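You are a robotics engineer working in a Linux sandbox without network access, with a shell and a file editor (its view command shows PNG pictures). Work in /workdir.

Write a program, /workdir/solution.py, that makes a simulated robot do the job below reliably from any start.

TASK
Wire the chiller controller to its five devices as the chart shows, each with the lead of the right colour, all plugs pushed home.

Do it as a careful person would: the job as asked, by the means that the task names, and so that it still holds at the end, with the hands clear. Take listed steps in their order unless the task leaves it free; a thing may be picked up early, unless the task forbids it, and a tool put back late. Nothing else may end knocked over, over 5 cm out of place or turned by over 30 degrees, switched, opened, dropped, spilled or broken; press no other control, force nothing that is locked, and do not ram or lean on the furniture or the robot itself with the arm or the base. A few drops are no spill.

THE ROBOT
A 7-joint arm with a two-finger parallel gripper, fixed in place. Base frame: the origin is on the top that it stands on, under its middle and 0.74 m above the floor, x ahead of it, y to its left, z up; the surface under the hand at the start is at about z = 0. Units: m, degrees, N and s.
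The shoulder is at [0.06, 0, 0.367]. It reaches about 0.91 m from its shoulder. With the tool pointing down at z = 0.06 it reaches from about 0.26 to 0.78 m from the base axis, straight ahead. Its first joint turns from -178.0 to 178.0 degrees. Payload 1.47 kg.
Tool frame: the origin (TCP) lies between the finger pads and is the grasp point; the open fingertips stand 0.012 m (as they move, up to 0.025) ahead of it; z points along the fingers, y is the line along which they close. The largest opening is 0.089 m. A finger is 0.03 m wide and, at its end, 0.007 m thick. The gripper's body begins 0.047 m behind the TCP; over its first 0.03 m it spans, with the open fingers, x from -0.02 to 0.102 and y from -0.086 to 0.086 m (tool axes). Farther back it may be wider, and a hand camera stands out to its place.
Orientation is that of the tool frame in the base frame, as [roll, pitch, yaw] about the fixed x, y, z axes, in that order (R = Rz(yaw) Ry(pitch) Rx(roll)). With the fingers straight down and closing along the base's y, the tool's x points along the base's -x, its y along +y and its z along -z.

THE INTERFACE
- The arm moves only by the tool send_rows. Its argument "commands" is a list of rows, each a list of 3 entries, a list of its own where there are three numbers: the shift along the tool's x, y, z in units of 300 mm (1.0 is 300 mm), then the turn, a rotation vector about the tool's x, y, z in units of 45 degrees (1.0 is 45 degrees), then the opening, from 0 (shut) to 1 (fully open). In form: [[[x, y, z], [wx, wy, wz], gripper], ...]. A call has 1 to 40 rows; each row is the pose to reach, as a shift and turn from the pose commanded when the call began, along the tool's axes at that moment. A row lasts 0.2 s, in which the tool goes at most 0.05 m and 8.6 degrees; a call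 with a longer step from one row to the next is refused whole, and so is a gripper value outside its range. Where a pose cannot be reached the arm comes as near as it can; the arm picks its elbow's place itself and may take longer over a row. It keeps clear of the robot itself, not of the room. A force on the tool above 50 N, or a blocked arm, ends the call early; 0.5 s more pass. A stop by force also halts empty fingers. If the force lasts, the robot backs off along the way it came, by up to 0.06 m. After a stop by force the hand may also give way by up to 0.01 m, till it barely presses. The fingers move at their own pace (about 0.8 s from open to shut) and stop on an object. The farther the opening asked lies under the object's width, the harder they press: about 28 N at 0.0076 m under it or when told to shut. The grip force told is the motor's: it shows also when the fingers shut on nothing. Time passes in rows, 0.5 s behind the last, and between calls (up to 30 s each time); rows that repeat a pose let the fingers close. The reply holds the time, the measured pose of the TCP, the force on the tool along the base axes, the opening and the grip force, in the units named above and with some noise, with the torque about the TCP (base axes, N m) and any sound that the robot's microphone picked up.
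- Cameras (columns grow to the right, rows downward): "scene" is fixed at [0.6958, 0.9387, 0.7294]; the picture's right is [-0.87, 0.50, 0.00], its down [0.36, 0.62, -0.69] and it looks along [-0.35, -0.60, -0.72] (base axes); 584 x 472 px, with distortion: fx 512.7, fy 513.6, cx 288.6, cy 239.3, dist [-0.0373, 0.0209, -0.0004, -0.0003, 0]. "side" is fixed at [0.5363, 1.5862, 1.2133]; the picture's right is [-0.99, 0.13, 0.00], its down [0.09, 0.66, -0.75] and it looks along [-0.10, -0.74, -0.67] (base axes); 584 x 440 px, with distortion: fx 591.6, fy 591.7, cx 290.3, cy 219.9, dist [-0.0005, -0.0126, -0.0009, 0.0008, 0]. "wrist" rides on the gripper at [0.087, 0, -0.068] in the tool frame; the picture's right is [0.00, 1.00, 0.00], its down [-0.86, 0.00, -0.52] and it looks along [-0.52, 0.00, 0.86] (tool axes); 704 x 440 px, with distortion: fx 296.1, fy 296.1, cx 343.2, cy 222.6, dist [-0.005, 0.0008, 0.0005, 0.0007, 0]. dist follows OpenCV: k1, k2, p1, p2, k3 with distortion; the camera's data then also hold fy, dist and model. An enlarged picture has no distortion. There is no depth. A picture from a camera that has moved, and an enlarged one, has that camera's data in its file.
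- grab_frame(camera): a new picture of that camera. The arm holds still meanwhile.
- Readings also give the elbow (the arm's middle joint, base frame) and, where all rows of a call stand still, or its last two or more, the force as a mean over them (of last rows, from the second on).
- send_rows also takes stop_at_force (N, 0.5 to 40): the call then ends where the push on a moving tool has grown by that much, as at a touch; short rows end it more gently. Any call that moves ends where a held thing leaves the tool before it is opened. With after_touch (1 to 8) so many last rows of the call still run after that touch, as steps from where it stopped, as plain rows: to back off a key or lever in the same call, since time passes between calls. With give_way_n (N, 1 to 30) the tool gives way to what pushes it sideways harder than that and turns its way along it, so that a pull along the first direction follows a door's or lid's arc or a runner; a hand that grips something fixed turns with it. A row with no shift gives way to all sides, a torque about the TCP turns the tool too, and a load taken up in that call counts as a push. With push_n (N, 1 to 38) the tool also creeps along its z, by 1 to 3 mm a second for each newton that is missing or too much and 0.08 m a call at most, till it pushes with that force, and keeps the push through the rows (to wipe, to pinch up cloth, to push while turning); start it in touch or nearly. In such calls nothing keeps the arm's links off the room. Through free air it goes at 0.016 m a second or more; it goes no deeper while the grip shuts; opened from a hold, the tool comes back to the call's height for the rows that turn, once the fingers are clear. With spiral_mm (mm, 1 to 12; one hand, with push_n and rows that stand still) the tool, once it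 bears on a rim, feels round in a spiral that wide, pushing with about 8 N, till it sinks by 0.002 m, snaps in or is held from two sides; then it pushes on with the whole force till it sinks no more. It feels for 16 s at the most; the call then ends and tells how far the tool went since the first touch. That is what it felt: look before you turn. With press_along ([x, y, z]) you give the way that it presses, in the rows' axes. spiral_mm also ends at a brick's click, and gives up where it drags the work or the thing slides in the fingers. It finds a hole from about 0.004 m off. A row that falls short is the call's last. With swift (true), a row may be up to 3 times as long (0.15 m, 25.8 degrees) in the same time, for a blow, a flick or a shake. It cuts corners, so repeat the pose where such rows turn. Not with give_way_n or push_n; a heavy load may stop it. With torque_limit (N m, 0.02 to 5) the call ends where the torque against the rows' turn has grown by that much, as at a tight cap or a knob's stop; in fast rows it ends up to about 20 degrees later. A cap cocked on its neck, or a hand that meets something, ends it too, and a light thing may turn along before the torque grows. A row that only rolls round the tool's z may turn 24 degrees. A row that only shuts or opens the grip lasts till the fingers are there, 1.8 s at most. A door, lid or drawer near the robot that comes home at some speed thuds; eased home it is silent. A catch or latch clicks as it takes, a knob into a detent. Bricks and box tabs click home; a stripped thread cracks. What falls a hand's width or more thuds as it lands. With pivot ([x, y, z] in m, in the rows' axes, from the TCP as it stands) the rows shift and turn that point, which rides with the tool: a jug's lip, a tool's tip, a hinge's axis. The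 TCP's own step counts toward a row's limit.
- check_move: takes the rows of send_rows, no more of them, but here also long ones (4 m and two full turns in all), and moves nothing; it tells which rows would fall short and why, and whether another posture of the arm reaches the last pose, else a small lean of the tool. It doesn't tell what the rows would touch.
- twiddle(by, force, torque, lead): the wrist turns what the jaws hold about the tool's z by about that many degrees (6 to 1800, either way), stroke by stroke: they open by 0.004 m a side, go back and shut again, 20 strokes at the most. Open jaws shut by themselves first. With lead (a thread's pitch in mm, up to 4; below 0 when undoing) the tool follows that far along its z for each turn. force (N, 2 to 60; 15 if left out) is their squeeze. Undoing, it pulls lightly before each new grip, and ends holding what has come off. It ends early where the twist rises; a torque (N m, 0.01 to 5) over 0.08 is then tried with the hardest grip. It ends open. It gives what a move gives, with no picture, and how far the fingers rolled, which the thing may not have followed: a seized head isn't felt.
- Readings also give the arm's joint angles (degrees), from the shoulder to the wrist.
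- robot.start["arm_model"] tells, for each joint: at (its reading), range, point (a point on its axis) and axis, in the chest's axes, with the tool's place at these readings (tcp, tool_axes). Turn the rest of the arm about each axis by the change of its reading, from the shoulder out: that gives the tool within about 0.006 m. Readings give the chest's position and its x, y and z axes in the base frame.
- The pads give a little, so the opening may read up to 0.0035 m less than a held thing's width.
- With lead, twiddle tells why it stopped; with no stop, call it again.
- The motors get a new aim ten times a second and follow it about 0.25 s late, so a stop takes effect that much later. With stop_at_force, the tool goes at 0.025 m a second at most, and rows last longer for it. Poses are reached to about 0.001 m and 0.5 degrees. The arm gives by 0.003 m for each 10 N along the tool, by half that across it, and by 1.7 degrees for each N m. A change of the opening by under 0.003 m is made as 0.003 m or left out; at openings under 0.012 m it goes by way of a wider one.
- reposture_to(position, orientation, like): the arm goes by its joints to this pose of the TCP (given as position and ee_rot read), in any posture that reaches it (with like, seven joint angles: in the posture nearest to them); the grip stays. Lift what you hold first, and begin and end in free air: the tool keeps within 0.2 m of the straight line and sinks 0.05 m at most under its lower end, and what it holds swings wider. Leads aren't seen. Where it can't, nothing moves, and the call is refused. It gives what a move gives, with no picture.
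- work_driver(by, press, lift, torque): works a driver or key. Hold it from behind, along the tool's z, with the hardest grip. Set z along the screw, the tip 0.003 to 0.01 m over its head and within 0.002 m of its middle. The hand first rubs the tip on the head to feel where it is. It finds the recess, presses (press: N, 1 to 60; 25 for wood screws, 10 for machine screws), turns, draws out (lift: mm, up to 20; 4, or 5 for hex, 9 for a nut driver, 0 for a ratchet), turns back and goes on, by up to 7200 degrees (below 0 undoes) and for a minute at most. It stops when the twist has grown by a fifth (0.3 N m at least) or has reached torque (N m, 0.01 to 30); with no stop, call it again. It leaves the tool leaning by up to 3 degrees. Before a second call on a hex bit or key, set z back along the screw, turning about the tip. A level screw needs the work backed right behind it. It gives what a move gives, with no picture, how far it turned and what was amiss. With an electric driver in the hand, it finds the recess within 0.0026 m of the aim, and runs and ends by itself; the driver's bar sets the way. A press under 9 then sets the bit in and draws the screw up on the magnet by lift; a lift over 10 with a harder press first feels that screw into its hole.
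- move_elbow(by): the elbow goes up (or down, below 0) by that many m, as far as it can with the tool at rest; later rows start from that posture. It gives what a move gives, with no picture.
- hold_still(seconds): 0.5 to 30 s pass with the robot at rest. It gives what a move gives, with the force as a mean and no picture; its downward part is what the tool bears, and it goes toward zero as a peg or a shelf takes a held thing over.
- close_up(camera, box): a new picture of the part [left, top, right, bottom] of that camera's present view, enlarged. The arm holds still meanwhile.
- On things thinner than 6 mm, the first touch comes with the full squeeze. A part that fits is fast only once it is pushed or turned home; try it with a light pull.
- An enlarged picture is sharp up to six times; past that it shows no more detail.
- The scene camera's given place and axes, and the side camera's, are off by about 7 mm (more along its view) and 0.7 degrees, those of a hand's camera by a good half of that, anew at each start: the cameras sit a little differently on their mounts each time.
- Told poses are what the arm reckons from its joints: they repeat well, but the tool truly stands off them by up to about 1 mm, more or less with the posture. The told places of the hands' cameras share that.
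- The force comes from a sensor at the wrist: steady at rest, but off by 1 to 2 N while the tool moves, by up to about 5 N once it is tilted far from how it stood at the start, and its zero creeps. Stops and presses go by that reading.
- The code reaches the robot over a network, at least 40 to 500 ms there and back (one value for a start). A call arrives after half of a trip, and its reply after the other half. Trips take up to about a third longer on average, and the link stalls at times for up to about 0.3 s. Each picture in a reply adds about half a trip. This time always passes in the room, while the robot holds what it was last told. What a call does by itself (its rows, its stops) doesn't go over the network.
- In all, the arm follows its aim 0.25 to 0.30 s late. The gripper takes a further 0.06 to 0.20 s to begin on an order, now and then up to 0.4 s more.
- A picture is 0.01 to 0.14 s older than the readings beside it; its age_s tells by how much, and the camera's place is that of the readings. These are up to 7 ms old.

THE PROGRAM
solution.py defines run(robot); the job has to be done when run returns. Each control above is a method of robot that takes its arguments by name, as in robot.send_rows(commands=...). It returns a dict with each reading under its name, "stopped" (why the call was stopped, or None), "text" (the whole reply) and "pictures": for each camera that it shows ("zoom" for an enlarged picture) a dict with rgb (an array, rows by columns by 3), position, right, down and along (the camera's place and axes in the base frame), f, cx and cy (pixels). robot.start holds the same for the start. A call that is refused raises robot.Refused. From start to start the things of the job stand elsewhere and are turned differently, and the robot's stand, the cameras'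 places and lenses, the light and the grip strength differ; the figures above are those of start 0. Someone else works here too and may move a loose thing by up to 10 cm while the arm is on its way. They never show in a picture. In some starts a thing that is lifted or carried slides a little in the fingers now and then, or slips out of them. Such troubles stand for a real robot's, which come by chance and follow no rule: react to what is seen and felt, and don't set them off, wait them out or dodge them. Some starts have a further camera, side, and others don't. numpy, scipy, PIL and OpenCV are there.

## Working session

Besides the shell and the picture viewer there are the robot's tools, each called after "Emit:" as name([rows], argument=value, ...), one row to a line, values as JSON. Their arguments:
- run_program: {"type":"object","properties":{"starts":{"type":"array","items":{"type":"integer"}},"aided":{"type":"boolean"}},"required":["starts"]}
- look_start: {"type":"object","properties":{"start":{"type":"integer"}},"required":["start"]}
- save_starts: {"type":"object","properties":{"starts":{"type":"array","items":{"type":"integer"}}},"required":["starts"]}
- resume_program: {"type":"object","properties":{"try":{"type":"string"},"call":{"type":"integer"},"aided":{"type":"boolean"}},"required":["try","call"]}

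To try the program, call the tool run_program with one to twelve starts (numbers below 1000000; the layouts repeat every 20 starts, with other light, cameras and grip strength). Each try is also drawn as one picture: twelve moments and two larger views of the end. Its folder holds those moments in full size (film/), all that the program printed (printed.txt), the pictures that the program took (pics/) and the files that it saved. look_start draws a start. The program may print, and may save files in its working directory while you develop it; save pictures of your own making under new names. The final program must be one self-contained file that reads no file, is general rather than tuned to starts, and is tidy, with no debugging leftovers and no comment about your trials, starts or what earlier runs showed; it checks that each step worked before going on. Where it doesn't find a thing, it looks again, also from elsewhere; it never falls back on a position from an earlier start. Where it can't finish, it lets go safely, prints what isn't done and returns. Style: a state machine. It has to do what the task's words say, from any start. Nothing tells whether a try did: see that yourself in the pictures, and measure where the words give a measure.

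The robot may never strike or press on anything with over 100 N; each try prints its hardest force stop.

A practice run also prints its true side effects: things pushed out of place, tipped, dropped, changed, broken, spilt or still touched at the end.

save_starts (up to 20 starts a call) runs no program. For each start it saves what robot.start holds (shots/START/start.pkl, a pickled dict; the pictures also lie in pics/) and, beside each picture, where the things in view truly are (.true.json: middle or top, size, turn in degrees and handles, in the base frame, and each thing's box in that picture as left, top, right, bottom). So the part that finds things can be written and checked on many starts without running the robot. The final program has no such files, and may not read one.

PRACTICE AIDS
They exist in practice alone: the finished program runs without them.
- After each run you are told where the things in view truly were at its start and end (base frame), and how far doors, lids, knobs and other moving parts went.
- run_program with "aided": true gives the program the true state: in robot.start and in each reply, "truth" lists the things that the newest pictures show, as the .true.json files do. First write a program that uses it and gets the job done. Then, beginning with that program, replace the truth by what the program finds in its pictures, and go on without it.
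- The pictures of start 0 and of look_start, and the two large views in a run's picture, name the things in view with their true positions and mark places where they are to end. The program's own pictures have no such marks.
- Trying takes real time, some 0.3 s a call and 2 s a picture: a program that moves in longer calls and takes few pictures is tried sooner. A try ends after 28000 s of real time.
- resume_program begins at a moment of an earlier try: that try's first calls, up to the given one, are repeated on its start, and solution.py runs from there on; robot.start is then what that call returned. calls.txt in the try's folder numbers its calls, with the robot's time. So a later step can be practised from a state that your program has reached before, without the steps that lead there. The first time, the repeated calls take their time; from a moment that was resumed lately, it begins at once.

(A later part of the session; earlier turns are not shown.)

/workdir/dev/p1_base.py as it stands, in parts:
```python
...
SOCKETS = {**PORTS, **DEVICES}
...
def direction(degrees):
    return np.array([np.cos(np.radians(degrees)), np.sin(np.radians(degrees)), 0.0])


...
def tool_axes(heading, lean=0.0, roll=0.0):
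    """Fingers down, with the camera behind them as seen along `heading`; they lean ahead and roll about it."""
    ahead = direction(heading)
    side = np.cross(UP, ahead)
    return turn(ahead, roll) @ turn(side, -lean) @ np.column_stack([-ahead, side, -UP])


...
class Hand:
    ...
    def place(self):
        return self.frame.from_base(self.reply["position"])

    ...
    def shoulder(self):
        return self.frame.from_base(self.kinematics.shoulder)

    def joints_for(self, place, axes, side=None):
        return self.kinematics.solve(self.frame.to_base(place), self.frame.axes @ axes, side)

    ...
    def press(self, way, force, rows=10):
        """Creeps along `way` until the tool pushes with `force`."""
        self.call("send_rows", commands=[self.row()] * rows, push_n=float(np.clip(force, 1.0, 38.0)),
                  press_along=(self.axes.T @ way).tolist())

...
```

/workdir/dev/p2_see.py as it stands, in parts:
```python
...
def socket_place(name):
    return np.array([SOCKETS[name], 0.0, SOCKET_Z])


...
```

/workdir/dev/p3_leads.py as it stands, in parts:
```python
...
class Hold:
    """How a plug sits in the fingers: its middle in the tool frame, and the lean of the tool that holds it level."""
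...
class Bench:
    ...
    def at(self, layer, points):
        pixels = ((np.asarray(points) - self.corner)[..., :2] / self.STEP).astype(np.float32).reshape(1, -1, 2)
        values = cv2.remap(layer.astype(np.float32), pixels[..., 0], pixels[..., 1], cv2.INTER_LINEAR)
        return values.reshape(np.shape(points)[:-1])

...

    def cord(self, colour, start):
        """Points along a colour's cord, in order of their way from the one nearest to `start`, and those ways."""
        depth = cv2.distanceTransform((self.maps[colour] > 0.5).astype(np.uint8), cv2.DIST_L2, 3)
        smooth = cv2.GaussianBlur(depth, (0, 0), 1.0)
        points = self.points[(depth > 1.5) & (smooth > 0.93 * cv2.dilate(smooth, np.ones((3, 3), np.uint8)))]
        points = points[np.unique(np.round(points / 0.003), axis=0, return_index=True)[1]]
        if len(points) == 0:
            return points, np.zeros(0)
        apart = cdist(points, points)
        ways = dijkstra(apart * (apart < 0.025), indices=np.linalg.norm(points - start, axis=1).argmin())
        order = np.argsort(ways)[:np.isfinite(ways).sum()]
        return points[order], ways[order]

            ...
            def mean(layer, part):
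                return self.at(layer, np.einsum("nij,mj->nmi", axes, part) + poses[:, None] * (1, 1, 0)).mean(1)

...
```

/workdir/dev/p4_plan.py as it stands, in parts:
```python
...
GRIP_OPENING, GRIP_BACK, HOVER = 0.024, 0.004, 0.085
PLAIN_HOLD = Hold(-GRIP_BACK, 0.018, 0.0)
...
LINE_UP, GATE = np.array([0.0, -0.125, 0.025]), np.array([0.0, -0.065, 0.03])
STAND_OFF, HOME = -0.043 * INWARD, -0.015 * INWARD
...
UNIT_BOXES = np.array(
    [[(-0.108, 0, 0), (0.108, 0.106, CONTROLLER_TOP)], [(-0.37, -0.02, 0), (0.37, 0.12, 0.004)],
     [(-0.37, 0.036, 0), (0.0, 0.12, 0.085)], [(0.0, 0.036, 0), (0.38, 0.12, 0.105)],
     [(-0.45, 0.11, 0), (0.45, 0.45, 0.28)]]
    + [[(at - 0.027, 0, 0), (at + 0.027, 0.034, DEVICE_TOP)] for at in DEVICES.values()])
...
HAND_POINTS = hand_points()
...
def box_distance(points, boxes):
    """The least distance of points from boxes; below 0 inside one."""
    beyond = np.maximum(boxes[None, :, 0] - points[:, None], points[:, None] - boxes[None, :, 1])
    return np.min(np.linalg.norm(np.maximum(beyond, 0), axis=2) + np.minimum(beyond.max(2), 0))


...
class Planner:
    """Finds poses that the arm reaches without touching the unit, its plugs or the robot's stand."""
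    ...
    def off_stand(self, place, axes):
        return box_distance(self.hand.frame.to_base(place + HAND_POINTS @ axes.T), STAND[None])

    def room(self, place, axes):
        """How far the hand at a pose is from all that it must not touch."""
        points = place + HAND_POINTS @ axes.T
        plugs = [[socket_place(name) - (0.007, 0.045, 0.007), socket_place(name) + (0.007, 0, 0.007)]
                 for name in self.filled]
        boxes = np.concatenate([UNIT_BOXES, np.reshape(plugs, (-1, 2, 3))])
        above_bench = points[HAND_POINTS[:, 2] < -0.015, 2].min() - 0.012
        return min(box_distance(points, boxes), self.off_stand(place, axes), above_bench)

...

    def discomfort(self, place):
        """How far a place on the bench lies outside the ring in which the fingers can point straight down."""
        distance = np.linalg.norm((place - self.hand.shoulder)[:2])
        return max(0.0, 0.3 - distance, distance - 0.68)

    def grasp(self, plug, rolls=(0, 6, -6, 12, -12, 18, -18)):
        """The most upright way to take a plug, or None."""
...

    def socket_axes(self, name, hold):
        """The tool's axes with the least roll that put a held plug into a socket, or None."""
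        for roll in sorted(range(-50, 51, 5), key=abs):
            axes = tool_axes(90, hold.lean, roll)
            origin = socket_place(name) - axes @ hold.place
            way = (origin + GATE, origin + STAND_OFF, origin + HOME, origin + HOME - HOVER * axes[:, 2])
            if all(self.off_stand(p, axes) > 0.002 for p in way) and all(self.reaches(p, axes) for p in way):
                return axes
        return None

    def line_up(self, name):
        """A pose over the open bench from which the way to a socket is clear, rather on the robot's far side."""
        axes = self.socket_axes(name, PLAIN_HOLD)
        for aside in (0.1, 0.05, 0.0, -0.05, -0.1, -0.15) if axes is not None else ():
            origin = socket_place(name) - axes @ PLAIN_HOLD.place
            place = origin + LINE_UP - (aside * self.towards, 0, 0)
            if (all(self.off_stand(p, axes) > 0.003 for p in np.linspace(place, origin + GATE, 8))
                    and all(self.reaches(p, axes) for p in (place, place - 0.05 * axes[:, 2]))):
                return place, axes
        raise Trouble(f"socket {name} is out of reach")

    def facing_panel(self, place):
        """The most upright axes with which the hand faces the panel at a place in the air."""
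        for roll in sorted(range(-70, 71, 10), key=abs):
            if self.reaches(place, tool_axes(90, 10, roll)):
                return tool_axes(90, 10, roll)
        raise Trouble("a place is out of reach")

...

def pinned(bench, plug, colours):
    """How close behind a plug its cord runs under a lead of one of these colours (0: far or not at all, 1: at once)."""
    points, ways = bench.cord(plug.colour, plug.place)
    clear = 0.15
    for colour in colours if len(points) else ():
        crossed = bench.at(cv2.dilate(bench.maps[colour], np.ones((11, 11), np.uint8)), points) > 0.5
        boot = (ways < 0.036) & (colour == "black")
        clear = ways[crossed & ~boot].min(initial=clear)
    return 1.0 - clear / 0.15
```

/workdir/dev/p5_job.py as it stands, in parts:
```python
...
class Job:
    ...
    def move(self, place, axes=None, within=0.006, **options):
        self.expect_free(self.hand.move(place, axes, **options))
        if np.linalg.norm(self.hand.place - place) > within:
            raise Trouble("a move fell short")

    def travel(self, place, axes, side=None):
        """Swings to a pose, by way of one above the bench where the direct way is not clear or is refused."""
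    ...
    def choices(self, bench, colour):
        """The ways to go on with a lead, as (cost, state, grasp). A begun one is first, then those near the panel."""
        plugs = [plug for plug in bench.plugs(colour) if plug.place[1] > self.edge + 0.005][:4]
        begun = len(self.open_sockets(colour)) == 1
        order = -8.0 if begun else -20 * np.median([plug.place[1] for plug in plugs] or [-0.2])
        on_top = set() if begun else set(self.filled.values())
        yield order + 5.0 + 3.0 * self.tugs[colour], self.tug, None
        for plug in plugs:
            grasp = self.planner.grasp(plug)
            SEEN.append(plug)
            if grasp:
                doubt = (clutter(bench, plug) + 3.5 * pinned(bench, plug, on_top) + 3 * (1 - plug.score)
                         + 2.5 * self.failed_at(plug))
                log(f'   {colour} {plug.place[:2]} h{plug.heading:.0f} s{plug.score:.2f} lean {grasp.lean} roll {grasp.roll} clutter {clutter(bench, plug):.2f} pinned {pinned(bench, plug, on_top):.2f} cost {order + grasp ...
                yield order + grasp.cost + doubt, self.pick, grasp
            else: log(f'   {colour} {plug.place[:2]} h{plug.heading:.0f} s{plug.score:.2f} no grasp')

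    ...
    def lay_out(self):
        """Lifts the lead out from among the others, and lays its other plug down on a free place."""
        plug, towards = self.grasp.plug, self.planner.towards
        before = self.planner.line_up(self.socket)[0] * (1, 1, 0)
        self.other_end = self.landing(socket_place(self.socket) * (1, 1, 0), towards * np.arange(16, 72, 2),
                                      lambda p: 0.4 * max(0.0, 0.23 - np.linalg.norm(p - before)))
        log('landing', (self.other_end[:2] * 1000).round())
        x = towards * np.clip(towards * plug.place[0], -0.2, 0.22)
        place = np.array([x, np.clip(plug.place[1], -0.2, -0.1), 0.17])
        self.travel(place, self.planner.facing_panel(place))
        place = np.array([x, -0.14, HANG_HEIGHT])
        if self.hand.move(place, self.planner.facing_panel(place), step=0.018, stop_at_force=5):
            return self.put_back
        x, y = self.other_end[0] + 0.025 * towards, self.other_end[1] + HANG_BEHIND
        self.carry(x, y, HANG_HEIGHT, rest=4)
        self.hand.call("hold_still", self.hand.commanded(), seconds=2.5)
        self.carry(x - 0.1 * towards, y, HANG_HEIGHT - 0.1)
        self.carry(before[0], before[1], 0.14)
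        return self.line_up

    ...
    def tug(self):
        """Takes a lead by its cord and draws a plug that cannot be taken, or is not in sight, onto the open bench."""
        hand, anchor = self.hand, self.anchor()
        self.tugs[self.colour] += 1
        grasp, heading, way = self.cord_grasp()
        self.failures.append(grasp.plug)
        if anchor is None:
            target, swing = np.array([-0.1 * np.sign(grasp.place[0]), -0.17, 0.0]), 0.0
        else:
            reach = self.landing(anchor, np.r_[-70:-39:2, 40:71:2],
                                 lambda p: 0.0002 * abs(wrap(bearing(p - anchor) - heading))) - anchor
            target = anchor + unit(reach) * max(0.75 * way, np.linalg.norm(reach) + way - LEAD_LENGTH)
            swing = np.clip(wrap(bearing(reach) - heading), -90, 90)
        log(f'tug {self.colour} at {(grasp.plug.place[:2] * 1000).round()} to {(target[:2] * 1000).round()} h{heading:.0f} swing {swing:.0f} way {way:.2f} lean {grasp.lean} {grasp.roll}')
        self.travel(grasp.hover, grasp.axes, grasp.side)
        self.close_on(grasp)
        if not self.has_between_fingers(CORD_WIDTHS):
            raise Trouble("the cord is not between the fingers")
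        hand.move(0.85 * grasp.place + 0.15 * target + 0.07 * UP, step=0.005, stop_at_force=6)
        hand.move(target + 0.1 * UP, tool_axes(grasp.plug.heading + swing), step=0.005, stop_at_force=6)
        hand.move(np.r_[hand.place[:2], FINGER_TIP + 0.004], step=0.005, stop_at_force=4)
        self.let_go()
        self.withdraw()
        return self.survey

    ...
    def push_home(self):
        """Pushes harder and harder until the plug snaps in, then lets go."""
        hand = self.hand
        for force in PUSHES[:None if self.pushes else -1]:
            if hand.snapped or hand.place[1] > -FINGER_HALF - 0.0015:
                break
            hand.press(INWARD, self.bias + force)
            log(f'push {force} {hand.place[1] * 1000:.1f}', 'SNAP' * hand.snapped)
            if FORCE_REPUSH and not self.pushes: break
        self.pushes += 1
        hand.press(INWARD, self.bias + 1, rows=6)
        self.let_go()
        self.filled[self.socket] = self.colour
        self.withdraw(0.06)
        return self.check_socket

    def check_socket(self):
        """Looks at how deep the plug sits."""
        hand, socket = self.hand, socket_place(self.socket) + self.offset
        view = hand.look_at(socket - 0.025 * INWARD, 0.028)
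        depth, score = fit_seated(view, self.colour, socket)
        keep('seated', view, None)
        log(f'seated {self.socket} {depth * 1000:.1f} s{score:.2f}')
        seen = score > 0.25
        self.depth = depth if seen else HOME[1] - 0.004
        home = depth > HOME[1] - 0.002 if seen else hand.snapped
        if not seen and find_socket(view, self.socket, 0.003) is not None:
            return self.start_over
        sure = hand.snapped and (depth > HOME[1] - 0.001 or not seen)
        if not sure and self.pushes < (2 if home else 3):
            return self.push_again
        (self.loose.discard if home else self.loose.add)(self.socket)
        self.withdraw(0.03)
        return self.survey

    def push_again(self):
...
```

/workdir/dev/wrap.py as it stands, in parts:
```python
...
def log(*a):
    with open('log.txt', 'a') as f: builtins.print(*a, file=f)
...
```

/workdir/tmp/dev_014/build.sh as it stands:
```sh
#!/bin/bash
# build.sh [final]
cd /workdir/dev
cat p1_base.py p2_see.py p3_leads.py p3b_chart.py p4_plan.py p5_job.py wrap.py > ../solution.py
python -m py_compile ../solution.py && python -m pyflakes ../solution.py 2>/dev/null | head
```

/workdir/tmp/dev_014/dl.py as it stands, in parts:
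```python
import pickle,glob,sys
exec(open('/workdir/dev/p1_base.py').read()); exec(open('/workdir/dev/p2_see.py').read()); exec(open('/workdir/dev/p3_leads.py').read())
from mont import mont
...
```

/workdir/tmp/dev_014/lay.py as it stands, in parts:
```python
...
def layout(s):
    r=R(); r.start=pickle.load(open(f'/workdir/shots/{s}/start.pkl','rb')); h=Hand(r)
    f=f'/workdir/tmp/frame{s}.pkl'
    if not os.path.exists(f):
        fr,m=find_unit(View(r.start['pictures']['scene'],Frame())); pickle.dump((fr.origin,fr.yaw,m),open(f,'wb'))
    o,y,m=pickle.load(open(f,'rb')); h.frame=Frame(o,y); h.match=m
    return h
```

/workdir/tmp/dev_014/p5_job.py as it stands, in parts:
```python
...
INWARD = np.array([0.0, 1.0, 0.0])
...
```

View /workdir/tmp/m.png

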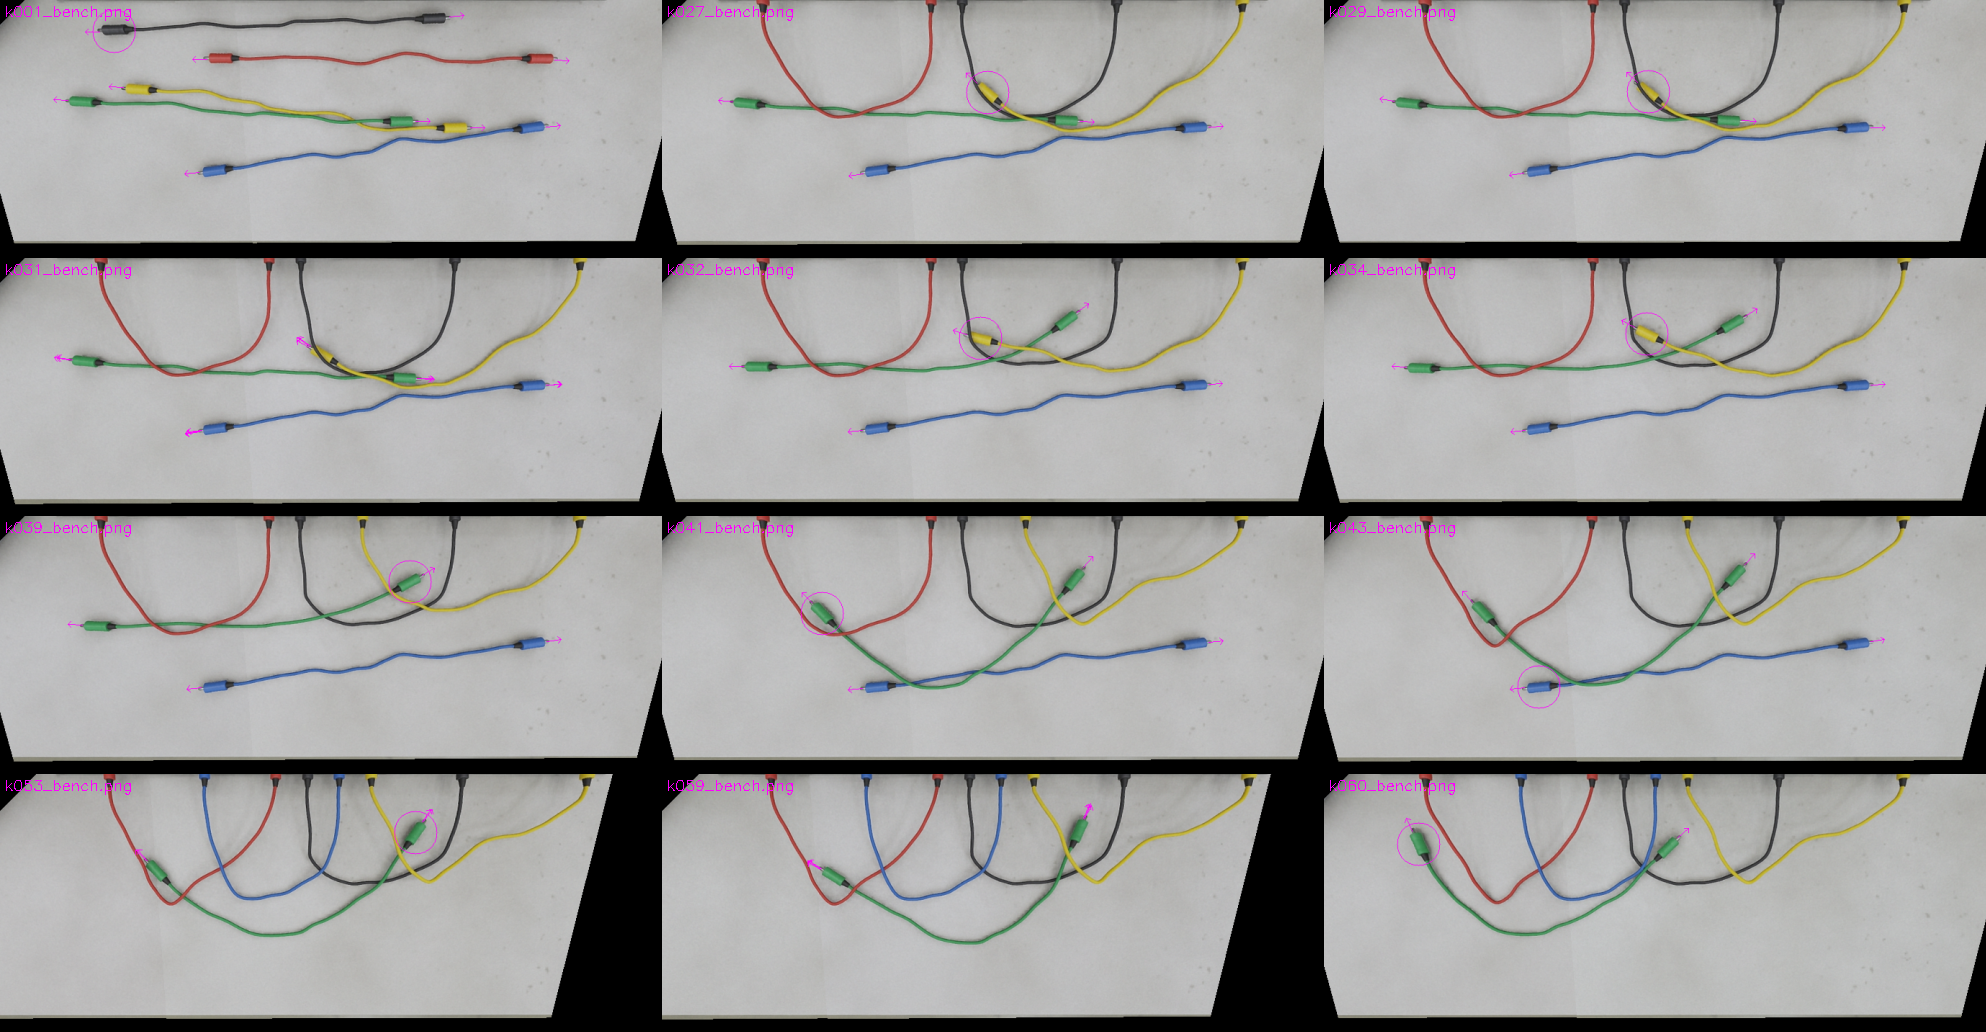

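```bash
cd /workdir; awk '/saved k017/,/saved k018/' runs/022_start29/log.txt | sed "s/'press_along[^}]*}//; s/out of reach, approached as far as the arm can: //; s/{'push_n': \([0-9]*\)[.0-9]*,/n\1/" | cut -c1-170 | sed -n '5,30p'; grep -c . runs/022_start29/calls.txt; sed -n '138,142p' runs/022_start29/calls.txt | cut -c1-200; echo; grep -B7 -A3 thud runs/022_start42/log.txt | cut -c1-150; python - <<'E'
import glob,re,numpy as np
num=lambda s:[float(x) for x in re.findall(r'-?\d+\.?\d*',s)]
for d in sorted(glob.glob('/workdir/runs/022*')):
    opts=[]; cur=None
    for l in open(d+'/log.txt'):
        if l.startswith('STATE survey'): opts=[]
        if 'pinned' in l: opts.append((num(l)[-1],num(l)[-2],num(l)[-3],l.split()[0]))
        if l.startswith('STATE pick'): cur=min(opts)
        if cur and (l.startswith('TROUBLE') or l.startswith('STATE line_up')):
            if cur[1]>0 or l.startswith('TROU'): print(d[-7:],cur[3],'pinned',cur[1],'clutter',cur[2],l.strip()[:30])
            cur=None
E
```

```text
  #134 send 15 {'stop_at_force': 4} t280.9 p[-286.   -49.4   56.9] F[ 0.  -0.6  0.2] w24.1/0.0 J[  32   84    7   35   -2   37 -102] 
  #135 send 2  t282.4 p[-286.   -49.4   56.9] F[ 0.4 -0.9  0.4] w8.4/28.1 J[  32   84    7   35   -2   37 -102] 
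again w 8.4
STATE push_home
  #136 send 10 n17  t285.1 p[-287.2  -48.8   56.2] F[  2.8 -17.2   2. ] w8.4/27.8 J[  32   87    8   29   -1   40 -104] 
push 17 -48.8 
  #137 send 10 n22  t287.9 p[-287.4  -48.5   55.9] F[  1.8 -22.7   1.6] w8.4/28.0 J[  32   89    9   26   -1   42 -105] 
push 22 -48.5 
  #138 send 10 n27  t290.6 p[-287.3  -48.2   55.8] F[  0.2 -27.5   2. ] w8.4/27.8 J[  32   90    9   24    0   43 -106] 
push 27 -48.2 
  #139 send 10 n32  t292.5 p[-287.2  -47.    55.5] F[ -1.  -31.4   1.3] w8.4/28.1 J[  32   90    9   24    0   43 -106] ['row 6 (row 6: the arm is stretched; short by 0.0
push 32 -47.0 
  #140 send 10 n37  t294.4 p[-286.2  -45.3   55.6] F[ -0.7 -37.    2.3] w8.4/27.9 J[  31   90   10   24    0   43 -107] ['row 6 (row 6: the arm is stretched; short by 0.0
push 37 -45.3 
  #141 send 6 n1  t296.3 p[-284.5  -45.7   57.1] F[-1.6 -3.5  0. ] w8.8/27.9 J[  31   83    7   37   -2   36 -103] ['heard: snap']
  #142 send 2  t297.8 p[-283.3  -44.8   55.9] F[ 1.1 -2.8 -0.4] w24.1/0.1 J[  32   84    7   36   -2   37 -103] 
  #143 send 4  t299.3 p[-257.4  -42.1  111.2] F[ 0.1 -0.4  0. ] w24.5/0.0 J[  29   65    7   62   -2   29 -102] 
STATE check_socket
  #144 close_up {'camera': 'wrist', 'box': [265, 190, 411, 281]} 
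saved k018_seated
401
138 290.6 s send_rows
139 292.5 s send_rows
140 294.4 s send_rows
141 296.3 s send_rows
142 297.8 s send_rows

gap 1.4 w 13.5
  #237 send 2  t468.1 p[-120.1 -175.5   38.3] F[ 0.   0.4 -0.4] w13.5/27.1 J[  33   65   35   77  -42   52 -166] 
  #238 send 16 {'stop_at_force': 4} t471.9 p[-120.7 -176.2  110.3] F[-0.1  0.4 -0.4] w13.5/26.8 J[  31   57   39   79  -39   57 -167] 
STATE lay_out
landing [  42. -238.]
  #239 repo 0  t474.9 p[-124.9 -176.2  170.7] F[-0.6  0.6  0.1] w14.0/26.9 J[ 60  47   1  74 -12  62 -69] 
  #240 send 18 {'stop_at_force': 5} t487.9 p[-125.1 -139.6  469.7] F[-0.4  0.4 -0.8] w13.5/27.1 J[ 58  32   2  52 -13  89 -75] 
  #241 send 15  t491.5 p[  67.1 -157.5  469.5] F[-0.1  0.4 -0.4] w13.5/27.1 J[ 59  -1   6  95  -9  90 -70] ['heard: thud']
  #242 hold 0 {'seconds': 2.5} t494.6 p[  67.1 -157.5  469.5] F[-0.2  0.4 -0.4] w13.5/27.1 J[ 59  -1   6  95  -9  90 -70] 
  #243 send 9  t497.1 p[ -33.2 -157.6  369.9] F[-0.4  0.6 -0.3] w13.5/26.9 J[ 61  18   1  88 -10  78 -71] 
  #244 send 17  t501.1 p[-171.9 -128.8  139.1] F[-0.4  0.6  0. ] w13.2/27.3 J[ 56  58   1  59 -12  64 -74] 
start24 yellow pinned 0.26 clutter 0.13 STATE line_up
start24 green pinned 0.67 clutter 0.0 STATE line_up
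start29 red pinned 0.06 clutter 0.0 STATE line_up
start29 yellow pinned 0.4 clutter 0.0 STATE line_up
start29 green pinned 0.0 clutter 0.8 TROUBLE the green lead is caug
start31 black pinned 0.0 clutter 0.0 TROUBLE reposture_to was refus
start31 black pinned 0.7 clutter 0.0 STATE line_up
start31 blue pinned 0.12 clutter 0.0 STATE line_up
start34 yellow pinned 0.68 clutter 0.22 STATE line_up
start34 green pinned 0.68 clutter 0.07 STATE line_up
start34 blue pinned 0.76 clutter 0.0 STATE line_up
start39 red pinned 0.06 clutter 0.0 STATE line_up
start39 blue pinned 0.69 clutter 0.0 STATE line_up
start39 green pinned 0.78 clutter 1.47 TROUBLE the green lead is caug
start39 green pinned 0.76 clutter 0.0 STATE line_up
start39 green pinned 0.68 clutter 0.0 STATE line_up
start42 black pinned 0.49 clutter 0.0 STATE line_up
start42 red pinned 0.62 clutter 0.0 STATE line_up
start42 blue pinned 0.12 clutter 0.25 STATE line_up
start42 green pinned 0.0 clutter 0.81 TROUBLE the green lead is caug
start42 green pinned 0.75 clutter 0.0 STATE line_up
start42 green pinned 0.72 clutter 0.0 STATE line_up
start43 green pinned 0.71 clutter 0.0 STATE line_up
start43 blue pinned 0.2 clutter 0.0 STATE line_up
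start46 red pinned 0.24 clutter 0.0 STATE line_up
start46 yellow pinned 0.15 clutter 1.0 STATE line_up
start46 yellow pinned 0.0 clutter 0.16 TROUBLE the yellow lead is cau
start46 yellow pinned 0.0 clutter 0.0 TROUBLE the yellow lead is cau
start46 yellow pinned 0.0 clutter 0.89 TROUBLE the fingers did not cl
start46 green pinned 0.0 clutter 0.37 TROUBLE the green lead is caug
start46 green pinned 0.78 clutter 0.95 TROUBLE the green lead is caug
start46 blue pinned 0.76 clutter 0.12 STATE line_up
start46 green pinned 0.8 clutter 0.14 TROUBLE the green lead is caug
start46 green pinned 0.0 clutter 0.56 TROUBLE the green lead is caug
start46 green pinned 0.0 clutter 0.03 TROUBLE the green lead is caug
start46 green pinned 0.76 clutter 0.27 STATE line_up
```

```bash
cd /workdir; python - <<'E'
import glob,re,numpy as np
num=lambda s:[float(x) for x in re.findall(r'-?\d+\.?\d*',s)]
rows={}
for d in sorted(glob.glob('/workdir/runs/02[012]*')+glob.glob('/workdir/runs/018*')):
    L=open(d+'/log.txt').read().split('\n'); sock=None; prev=None
    for l in L:
        if l.startswith('fit'): sh=num(l[l.index('shoulder'):])
        if l.startswith('hold'): lean=num(l)[5]
        if l.startswith('socket'): sock=l.split()[1]; J=None; last=None
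        if l.startswith('  #') and 'push_n' in l and sock:
            F=num(re.search(r' F\[([^]]*)\]',l).group(1)); j=num(re.search(r' J\[([^]]*)\]',l).group(1))
            if J is None: J=j
            if 'snap' not in l and abs(F[1])>11: last=F; jl=j
        if (l.startswith('push') or l.startswith('touch')) and 'SNAP' in l and sock:
            rows.setdefault(sock,[]).append((d.split('t')[-1],J[3],12 if l[0]=='t' else num(l)[0],last,lean,np.hypot(sh[0]-dict(PUMP=-.295,FAN=.318).get(sock,0),sh[1]))); sock=None
for s,r in rows.items():
    print(s,'snap',np.mean([x[2] for x in r]).round(1),max(x[2] for x in r),'lat',np.mean([np.hypot(x[3][0],x[3][2])/abs(x[3][1]) for x in r if x[3]]).round(2))
print([(x[0],int(x[1]),int(x[2]),x[3] and round(np.hypot(x[3][0],x[3][2])/abs(x[3][1]),2),int(x[4]),round(x[5],2)) for x in rows['PUMP']+[y for y in rows['FAN'] if y[5]>.5]])
E
cat dev/lay.py
```

```text
2 snap 19.7 32.0 lat 0.26
TEMP snap 19.5 27.0 lat 0.18
PUMP snap 17.2 27.0 lat 0.34
1 snap 18.7 27.0 lat 0.27
4 snap 18.5 27.0 lat 0.19
FAN snap 17.6 22.0 lat 0.23
FLOW snap 20.3 27.0 lat 0.32
3 snap 16.8 22.0 lat 0.25
5 snap 19.3 27.0 lat 0.17
VALVE snap 19.9 27.0 lat 0.18
[('21', 47, 12, None, 0, np.float64(0.77)), ('26', 167, 17, np.float64(0.23), 0, np.float64(0.22)), ('27', 43, 12, None, 0, np.float64(0.76)), ('32', 48, 17, np.float64(0.04), -1, np.float64(0.8)), ('10', 41, 17, np.float64(0.21), 0, np.float64(0.81)), ('11', 43, 17, np.float64(0.64), -1, np.float64(0.82)), ('14', 46, 22, np.float64(0.36), 0, np.float64(0.81)), ('4', 41, 17, np.float64(0.43), 8, np.float64(0.76)), ('5', 40, 17, np.float64(0.17), 0, np.float64(0.81)), ('9', 37, 17, np.float64(0.42), 9, np.float64(0.82)), ('16', 46, 17, np.float64(0.45), -1, np.float64(0.77)), ('18', 45, 17, np.float64(0.39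), 0, np.float64(0.78)), ('19', 44, 12, None, 0, np.float64(0.78)), ('20', 47, 17, np.float64(0.07), 0, np.float64(0.81)), ('22', 32, 17, np.float64(0.03), -2, np.float64(0.8)), ('23', 40, 12, None, -1, np.float64(0.81)), ('24', 50, 22, np.float64(0.46), -4, np.float64(0.76)), ('31', 44, 17, np.float64(0.58), -2, np.float64(0.82)), ('34', 46, 22, np.float64(0.27), 0, np.float64(0.81)), ('39', 46, 22, np.float64(0.49), 0, np.float64(0.77)), ('42', 49, 27, np.float64(0.18), -3, np.float64(0.8)), ('43', 40, 17, np.float64(0.67), -1, np.float64(0.81)), ('46', 167, 12, None, 0, np.float64(0.22)), ('26', 46, 12, None, 0, np.float64(0.83)), ('46', 48, 17, np.float64(0.22), 0, np.float64(0.83))]
import pickle,sys,os
for p in ('p1_base','p2_see','p3_leads','p3b_chart','p4_plan'): exec(open(f'/workdir/dev/{p}.py').read())
np.set_printoptions(precision=3,suppress=True,linewidth=200)
class R: pass
def layout(s):
    r=R(); r.start=pickle.load(open(f'/workdir/shots/{s}/start.pkl','rb')); h=Hand(r)
    f=f'/workdir/tmp/frame{s}.pkl'
    if not os.path.exists(f):
        fr,m=find_unit(View(r.start['pictures']['scene'],Frame())); pickle.dump((fr.origin,fr.yaw,m),open(f,'wb'))
    o,y,m=pickle.load(open(f,'rb')); h.frame=Frame(o,y); h.match=m
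    return h
```

```bash
cd /workdir; cat > dev/t10.py <<'E'
exec(open('/workdir/dev/lay.py').read())
BOOT=Hold(-.032,.019,0)
for s in (9,6,10,2,1):
    h=layout(s); P=Planner(h,{}); far,nb=('PUMP','FLOW') if P.towards>0 else ('FAN','VALVE')
    print('layout',s,h.shoulder[:2],far)
    for roll in (15,20,25,30,35,40,45,50):
        out=[]
        for hold in (Hold(-.004,.018,0),Hold(-.004,.021,10),Hold(-.004,.025,20),BOOT):
            ax=tool_axes(90,hold.lean,-roll*P.towards*-1*-1) 
            best=None
            for sg in (1,-1):
                ax=tool_axes(90,hold.lean,sg*roll); p=socket_place(far)+HOME-ax@hold.place; j=h.joints_for(p,ax,P.side)
                if j is not None and (best is None or j[3]>best[0]): best=(j[3],ax,p)
            if best is None: out.append(None); continue
            pts=best[2]+HAND_POINTS@best[1].T; v=socket_place(nb)
            out.append((round(best[0]),round(1000*box_distance(pts,np.array([[v-(.007,.045,.007),v+(.007,0,.007)]]))),round(1000*box_distance(pts,UNIT_BOXES))))
        print('  ',roll,out)
E
python dev/t10.py
```

```text
layout 9 [ 0.522 -0.193] PUMP
   15 [None, None, None, None]
   20 [None, None, None, None]
   25 [None, None, None, None]
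   30 [None, (30, 28, 3), (33, 29, 5), (30, 28, 23)]
   35 [(38, 22, 4), (45, 22, 3), (46, 22, 5), (46, 22, 15)]
   40 [(47, 15, 2), (52, 15, 3), (52, 15, 5), (52, 15, 10)]
   45 [(52, 9, -7), (56, 8, -2), (56, 8, 5), (57, 9, 9)]
   50 [(55, 8, -13), (57, 5, -3), (59, 4, 5), (59, 7, 9)]
layout 6 [-0.516  0.05 ] FAN
   15 [None, None, None, None]
   20 [None, None, None, None]
   25 [None, None, None, None]
   30 [None, None, None, None]
   35 [(40, 5, 4), (33, 4, 3), None, (37, 6, 15)]
   40 [(48, -2, 2), (44, -1, 3), (31, 3, 5), (46, -2, 10)]
   45 [(53, -4, -4), (50, -5, 1), (41, -3, 5), (51, -5, 9)]
   50 [(55, 1, -3), (54, -1, 3), (46, -3, 5), (54, 1, 9)]
layout 10 [ 0.506 -0.138] PUMP
   15 [None, None, None, None]
   20 [None, None, None, None]
   25 [(40, 35, 4), (45, 34, 3), (43, 36, 5), (45, 35, 26)]
   30 [(52, 28, 4), (55, 28, 3), (53, 29, 5), (55, 28, 23)]
   35 [(59, 22, 4), (61, 22, 3), (60, 22, 5), (62, 22, 15)]
   40 [(64, 15, 2), (66, 15, 3), (64, 15, 5), (66, 15, 10)]
   45 [(67, 9, -7), (68, 8, -2), (68, 8, 5), (69, 9, 9)]
   50 [(68, 8, -13), (70, 5, -3), (70, 4, 5), (70, 7, 9)]
layout 2 [ 0.514 -0.04 ] PUMP
   15 [None, None, None, None]
   20 [None, None, None, None]
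   25 [(42, 35, 4), (41, 34, 3), (32, 36, 5), (43, 35, 26)]
   30 [(53, 28, 4), (53, 28, 3), (48, 29, 5), (54, 28, 23)]
   35 [(60, 22, 4), (60, 22, 3), (55, 22, 5), (61, 22, 15)]
   40 [(65, 15, 2), (64, 15, 3), (60, 15, 5), (65, 15, 10)]
   45 [(68, 9, -7), (68, 8, -2), (64, 8, 5), (68, 9, 9)]
   50 [(69, 8, -13), (69, 5, -3), (68, 4, 5), (69, 7, 9)]
layout 1 [ 0.461 -0.185] PUMP
   15 [(42, 50, 4), (49, 49, 3), (50, 49, 5), (48, 50, 28)]
   20 [(56, 42, 4), (60, 41, 3), (61, 42, 5), (59, 42, 27)]
   25 [(64, 35, 4), (68, 34, 3), (68, 36, 5), (67, 35, 26)]
   30 [(70, 28, 4), (73, 28, 3), (73, 29, 5), (73, 28, 23)]
   35 [(75, 22, 4), (78, 22, 3), (77, 22, 5), (78, 22, 15)]
   40 [(78, 15, 2), (80, 15, 3), (81, 15, 5), (81, 15, 10)]
   45 [(81, 9, -7), (82, 8, -2), (83, 8, 5), (83, 9, 9)]
   50 [(81, 8, -13), (83, 5, -3), (83, 4, 5), (84, 7, 9)]
```

```bash
cd /workdir; cat > dev/ed.py <<'E'
def edit(p, pairs):
    s=open(p).read()
    for old,new in pairs:
        assert s.count(old)==1,(p,old,s.count(old)); s=s.replace(old,new)
    open(p,'w').write(s)
def cut(p, a, b, new):
    s=open(p).read(); i=s.index(a); j=s.index(b,i) if b else len(s)
    open(p,'w').write(s[:i]+new+s[j:])
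E
python - <<'E'
exec(open('dev/ed.py').read())
cut('dev/p4_plan.py','def pinned(',None,'''def pinned(bench, plug, looped):
    """How close behind a plug its cord runs into the part of the bench that is `looped` (0: not near, 1: at once)."""
    ways = np.arange(0.0, 0.085, 0.005)
    within = bench.at(looped, plug.place - np.outer(ways, direction(plug.heading))) > 0.5
    return (1.0 - ways[within].min(initial=0.1) / 0.1) ** 2
''')
edit('dev/p3_leads.py',[('''    def cord(self, colour, start):
''','''    def looped(self, colours):
        """A map of what lies under the leads of these colours, or between them and the panel."""
        cords = sum((self.maps[colour] for colour in colours), np.zeros(self.known.shape)) > 0.5
        disc = cv2.getStructuringElement(cv2.MORPH_ELLIPSE, (17, 17))
        _, parts = cv2.connectedComponents(1 - cv2.dilate(cords.astype(np.uint8), disc), connectivity=4)
        outside = parts == 1 + np.bincount(parts.ravel())[1:].argmax()
        return cv2.erode(1 - outside.astype(np.uint8), disc)

    def cord(self, colour, start):
''')])
cut('dev/p4_plan.py','    def room(self','    def discomfort','''    def room(self, place, axes, besides=None):
        """How far the hand at a pose is from all that it must not touch, `besides` the plug in one socket."""
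        points = place + HAND_POINTS @ axes.T
        plugs = [[socket_place(name) - (0.007, 0.045, 0.007), socket_place(name) + (0.007, 0, 0.007)]
                 for name in self.filled if name != besides]
        boxes = np.concatenate([UNIT_BOXES, np.reshape(plugs, (-1, 2, 3))])
        above_bench = points[HAND_POINTS[:, 2] < -0.015, 2].min() - 0.012
        return min(box_distance(points, boxes), self.off_stand(place, axes), above_bench)

    def elbow(self, place, axes, side=None):
        """How far the elbow is bent at a pose; 0 where the arm does not get there."""
        joints = self.hand.joints_for(place, axes, side or self.side)
        return 0.0 if joints is None else joints[3]

    def reaches(self, place, axes, side=None, fold=172.0):
        """Whether the arm gets there with its elbow neither stretched nor folded by more than `fold`."""
        return 32.0 < self.elbow(place, axes, side) < fold

''')
cut('dev/p4_plan.py','    def socket_axes(self','    def line_up','''    def socket_axes(self, name, hold):
        """The tool's axes that put a held plug into a socket, with little roll and reach left to push; or None."""
        best, least = None, np.inf
        for roll in sorted(range(-50, 51, 5), key=abs):
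            if abs(roll) >= least:
                break
            axes = tool_axes(90, hold.lean, roll)
            origin = socket_place(name) - axes @ hold.place
            way = (origin + HOME, origin + GATE, origin + STAND_OFF, origin + HOME - HOVER * axes[:, 2])
            if all(self.off_stand(p, axes) > 0.002 for p in way) and all(self.reaches(p, axes) for p in way):
                cost = (abs(roll) + 2 * max(0.0, 48.0 - self.elbow(way[0], axes))
                        + 4000 * max(0.0, 0.001 - self.room(way[0], axes, besides=name)))
                if cost < least:
                    best, least = axes, cost
        return best

''')
edit('dev/p5_job.py',[
('        on_top = set() if begun else set(self.filled.values())\n','        looped = bench.looped(set() if begun else set(self.filled.values()))\n'),
('3.5 * pinned(bench, plug, on_top)','5.5 * pinned(bench, plug, looped)'),
('{pinned(bench, plug, on_top):.2f}','{pinned(bench, plug, looped):.2f}'),
('''        place = np.array([x, np.clip(plug.place[1], -0.2, -0.1), 0.17])
        self.travel(place, self.planner.facing_panel(place))
''','''        place = np.array([x, np.clip(plug.place[1], -0.2, -0.1), 0.27])
        if self.hand.move(place, step=0.01, stop_at_force=4):
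            return self.put_back
        self.travel(place, self.planner.facing_panel(place))
'''),
('np.array([-0.1 * np.sign(grasp.place[0]), -0.17, 0.0])','np.array([-0.13 * np.sign(grasp.place[0]), self.edge + 0.11, 0.0])'),
('''        self.pushes += 1
        hand.press(INWARD, self.bias + 1, rows=6)
''','''        if self.pushes == 2 and not hand.snapped:
            hand.move(hand.place + 0.0012 * INWARD, rest=10)
        self.pushes += 1
        hand.press(INWARD, self.bias + 1, rows=6)
'''),
])
E
dev/build.sh; cat > dev/t11.py <<'E'
exec(open('/workdir/dev/lay.py').read())
import time
BOOT=Hold(-.032,.019,0)
for s in (9,6,10,2,1,7,8,12,14,4):
    h=layout(s); out=[]; t=time.time()
    P=Planner(h,dict.fromkeys(SOCKETS,'x'))
    for n in ('PUMP','FLOW','1','5','TEMP','VALVE','FAN'):
        o=[]
        for hold in (PLAIN_HOLD,Hold(-.004,.025,20),BOOT):
            ax=P.socket_axes(n,hold)
            o.append(None if ax is None else int(round(np.degrees(np.arcsin(ax[2,1])))))
        P.line_up(n); out.append(f'{n}{o}')
    print(s,*out,round(time.time()-t,1))
E
python dev/t11.py
```

```text
9 PUMP[40, 35, 35] FLOW[5, 0, 5] 1[0, 0, 0] 5[0, 0, 0] TEMP[0, 0, 0] VALVE[0, 0, 0] FAN[-5, -10, -10] 3.7
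6 PUMP[10, 0, 5] FLOW[0, 0, 0] 1[0, 0, 0] 5[0, 0, 0] TEMP[0, 0, 0] VALVE[-15, -15, -15] FAN[-35, -50, -50] 4.4
10 PUMP[30, 30, 30] FLOW[0, 0, 0] 1[0, 0, 0] 5[0, 0, 0] TEMP[0, 0, 0] VALVE[0, 0, 0] FAN[-15, -15, -15] 3.5
2 PUMP[30, 30, 30] FLOW[0, 0, 0] 1[0, 0, 0] 5[0, 0, 0] TEMP[0, 0, 0] VALVE[0, 0, 0] FAN[-15, -25, None] 3.0
1 PUMP[20, 15, 15] FLOW[0, 0, 0] 1[0, 0, 0] 5[0, 0, 0] TEMP[0, 0, 0] VALVE[0, -5, -5] FAN[-20, -25, -20] 3.3
7 PUMP[15, 15, 15] FLOW[0, 0, 0] 1[0, 0, 0] 5[0, 0, 0] TEMP[0, 0, 0] VALVE[-5, -5, -5] FAN[-25, None, -30] 2.7
8 PUMP[15, 15, 15] FLOW[0, 0, 0] 1[0, 0, 0] 5[0, 0, 0] TEMP[0, 0, 0] VALVE[-10, -5, -10] FAN[-25, None, None] 2.8
12 PUMP[25, 25, 25] FLOW[0, 0, 0] 1[0, 0, 0] 5[0, 0, 0] TEMP[0, 0, 0] VALVE[0, 0, 0] FAN[-15, -45, None] 2.9
14 PUMP[30, 30, 30] FLOW[0, 0, 0] 1[0, 0, 0] 5[0, 0, 0] TEMP[0, 0, 0] VALVE[0, 0, 0] FAN[-15, -40, -15] 3.3
4 PUMP[15, 15, 15] FLOW[0, 0, 0] 1[0, 0, 0] 5[0, 0, 0] TEMP[0, 0, 0] VALVE[-5, -5, -5] FAN[-25, -25, -25] 3.1
```

```bash
cd /workdir; python - <<'E'
exec(open('dev/ed.py').read())
cut('dev/p4_plan.py','    def socket_axes(self','    def line_up','''    def socket_axes(self, name, hold):
        """The tool's axes that put a held plug into a socket, with little roll and reach left to push; or None."""
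        approach = (HOME - 0.008 * INWARD,) if name in self.filled else (GATE, STAND_OFF)
        best, least = None, np.inf
        for roll in sorted(range(-45, 46, 5), key=abs):
            if abs(roll) >= least:
                break
            axes = tool_axes(90, hold.lean, roll)
            origin = socket_place(name) - axes @ hold.place
            way = [origin + shift for shift in (HOME, HOME - HOVER * axes[:, 2], *approach)]
            if all(self.off_stand(p, axes) > 0.002 for p in way) and all(self.reaches(p, axes) for p in way):
                cost = (abs(roll) + 2 * max(0.0, 44.0 - self.elbow(way[0], axes))
                        + 4000 * max(0.0, 0.004 - self.room(way[0], axes, besides=name)))
                if cost < least:
                    best, least = axes, cost
        return best

''')
edit('dev/p5_job.py',[
('''        if not sure and self.pushes < (2 if home else 3):
            return self.push_again
        (self.loose.discard if home else self.loose.add)(self.socket)
''','''        (self.loose.discard if home else self.loose.add)(self.socket)
        if not sure and self.pushes < (2 if home else 3):
            return self.push_again
'''),
])
E
cat > dev/t11.py <<'E'
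exec(open('/workdir/dev/lay.py').read())
BOOT=Hold(-.032,.019,0)
for s in range(20):
    h=layout(s); out=[]
    for n in ('PUMP','FAN'):
        o=[]
        for hold,own in ((PLAIN_HOLD,0),(Hold(-.005,.021,-5),0),(Hold(-.004,.021,10),0),(Hold(-.004,.025,20),0),(BOOT,1),(PLAIN_HOLD,1)):
            P=Planner(h,{k:'x' for k in SOCKETS if k!=n or own})
            ax=P.socket_axes(n,hold)
            o.append(None if ax is None else int(round(np.degrees(np.arcsin(ax[2,1])))))
        Planner(h,{}).line_up(n); out.append(f'{n}{o}')
    print(s,*out)
E
python dev/t11.py; dev/build.sh
```

```text
0 PUMP[25, 25, 25, 25, 25, 25] FAN[-15, -15, -15, -30, -15, -15]
1 PUMP[15, 20, 15, 15, 15, 15] FAN[-20, -15, -20, -25, -15, -10]
2 PUMP[25, 25, 30, 30, 25, 25] FAN[-15, -15, -25, -30, -15, -15]
3 PUMP[30, 30, 25, 30, 25, 30] FAN[-15, -15, -15, -10, -10, -10]
4 PUMP[15, 15, 15, 15, 15, 15] FAN[-25, -20, -25, -25, -20, -15]
5 PUMP[25, 25, 25, 25, 25, 25] FAN[-15, -15, -15, -15, -15, -10]
6 PUMP[10, 5, 5, 0, 5, 10] FAN[-35, -35, -40, -45, -35, -35]
7 PUMP[15, 15, 15, 15, 15, 15] FAN[-25, -25, None, None, -20, -20]
8 PUMP[10, 15, 10, 15, 10, 10] FAN[-25, -25, None, None, -30, -25]
9 PUMP[40, 40, 35, 35, 35, 40] FAN[-5, -5, -5, -10, -5, 0]
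10 PUMP[30, 30, 25, 25, 25, 30] FAN[-15, -15, -15, -15, -10, -10]
11 PUMP[35, 35, 35, 30, 35, 35] FAN[-5, -5, -10, -10, -5, 0]
12 PUMP[25, 25, 25, 25, 25, 25] FAN[-15, -15, -40, -45, -15, -15]
13 PUMP[30, 30, 30, 30, 30, 30] FAN[-10, -5, -10, -10, -5, 0]
14 PUMP[25, 25, 25, 30, 25, 25] FAN[-15, -15, -20, -40, -15, -15]
15 PUMP[25, 25, 20, 20, 20, 25] FAN[-10, -10, -15, -15, -5, 0]
16 PUMP[15, 15, 15, 15, 15, 15] FAN[-20, -20, -25, -25, -15, -10]
17 PUMP[30, 30, 30, 30, 30, 30] FAN[-10, -10, -10, -10, -5, -5]
18 PUMP[20, 20, 20, 20, 20, 20] FAN[-15, -15, -20, -20, -15, -10]
19 PUMP[15, 15, 10, 10, 10, 15] FAN[-20, -20, -25, -25, -15, -10]
```

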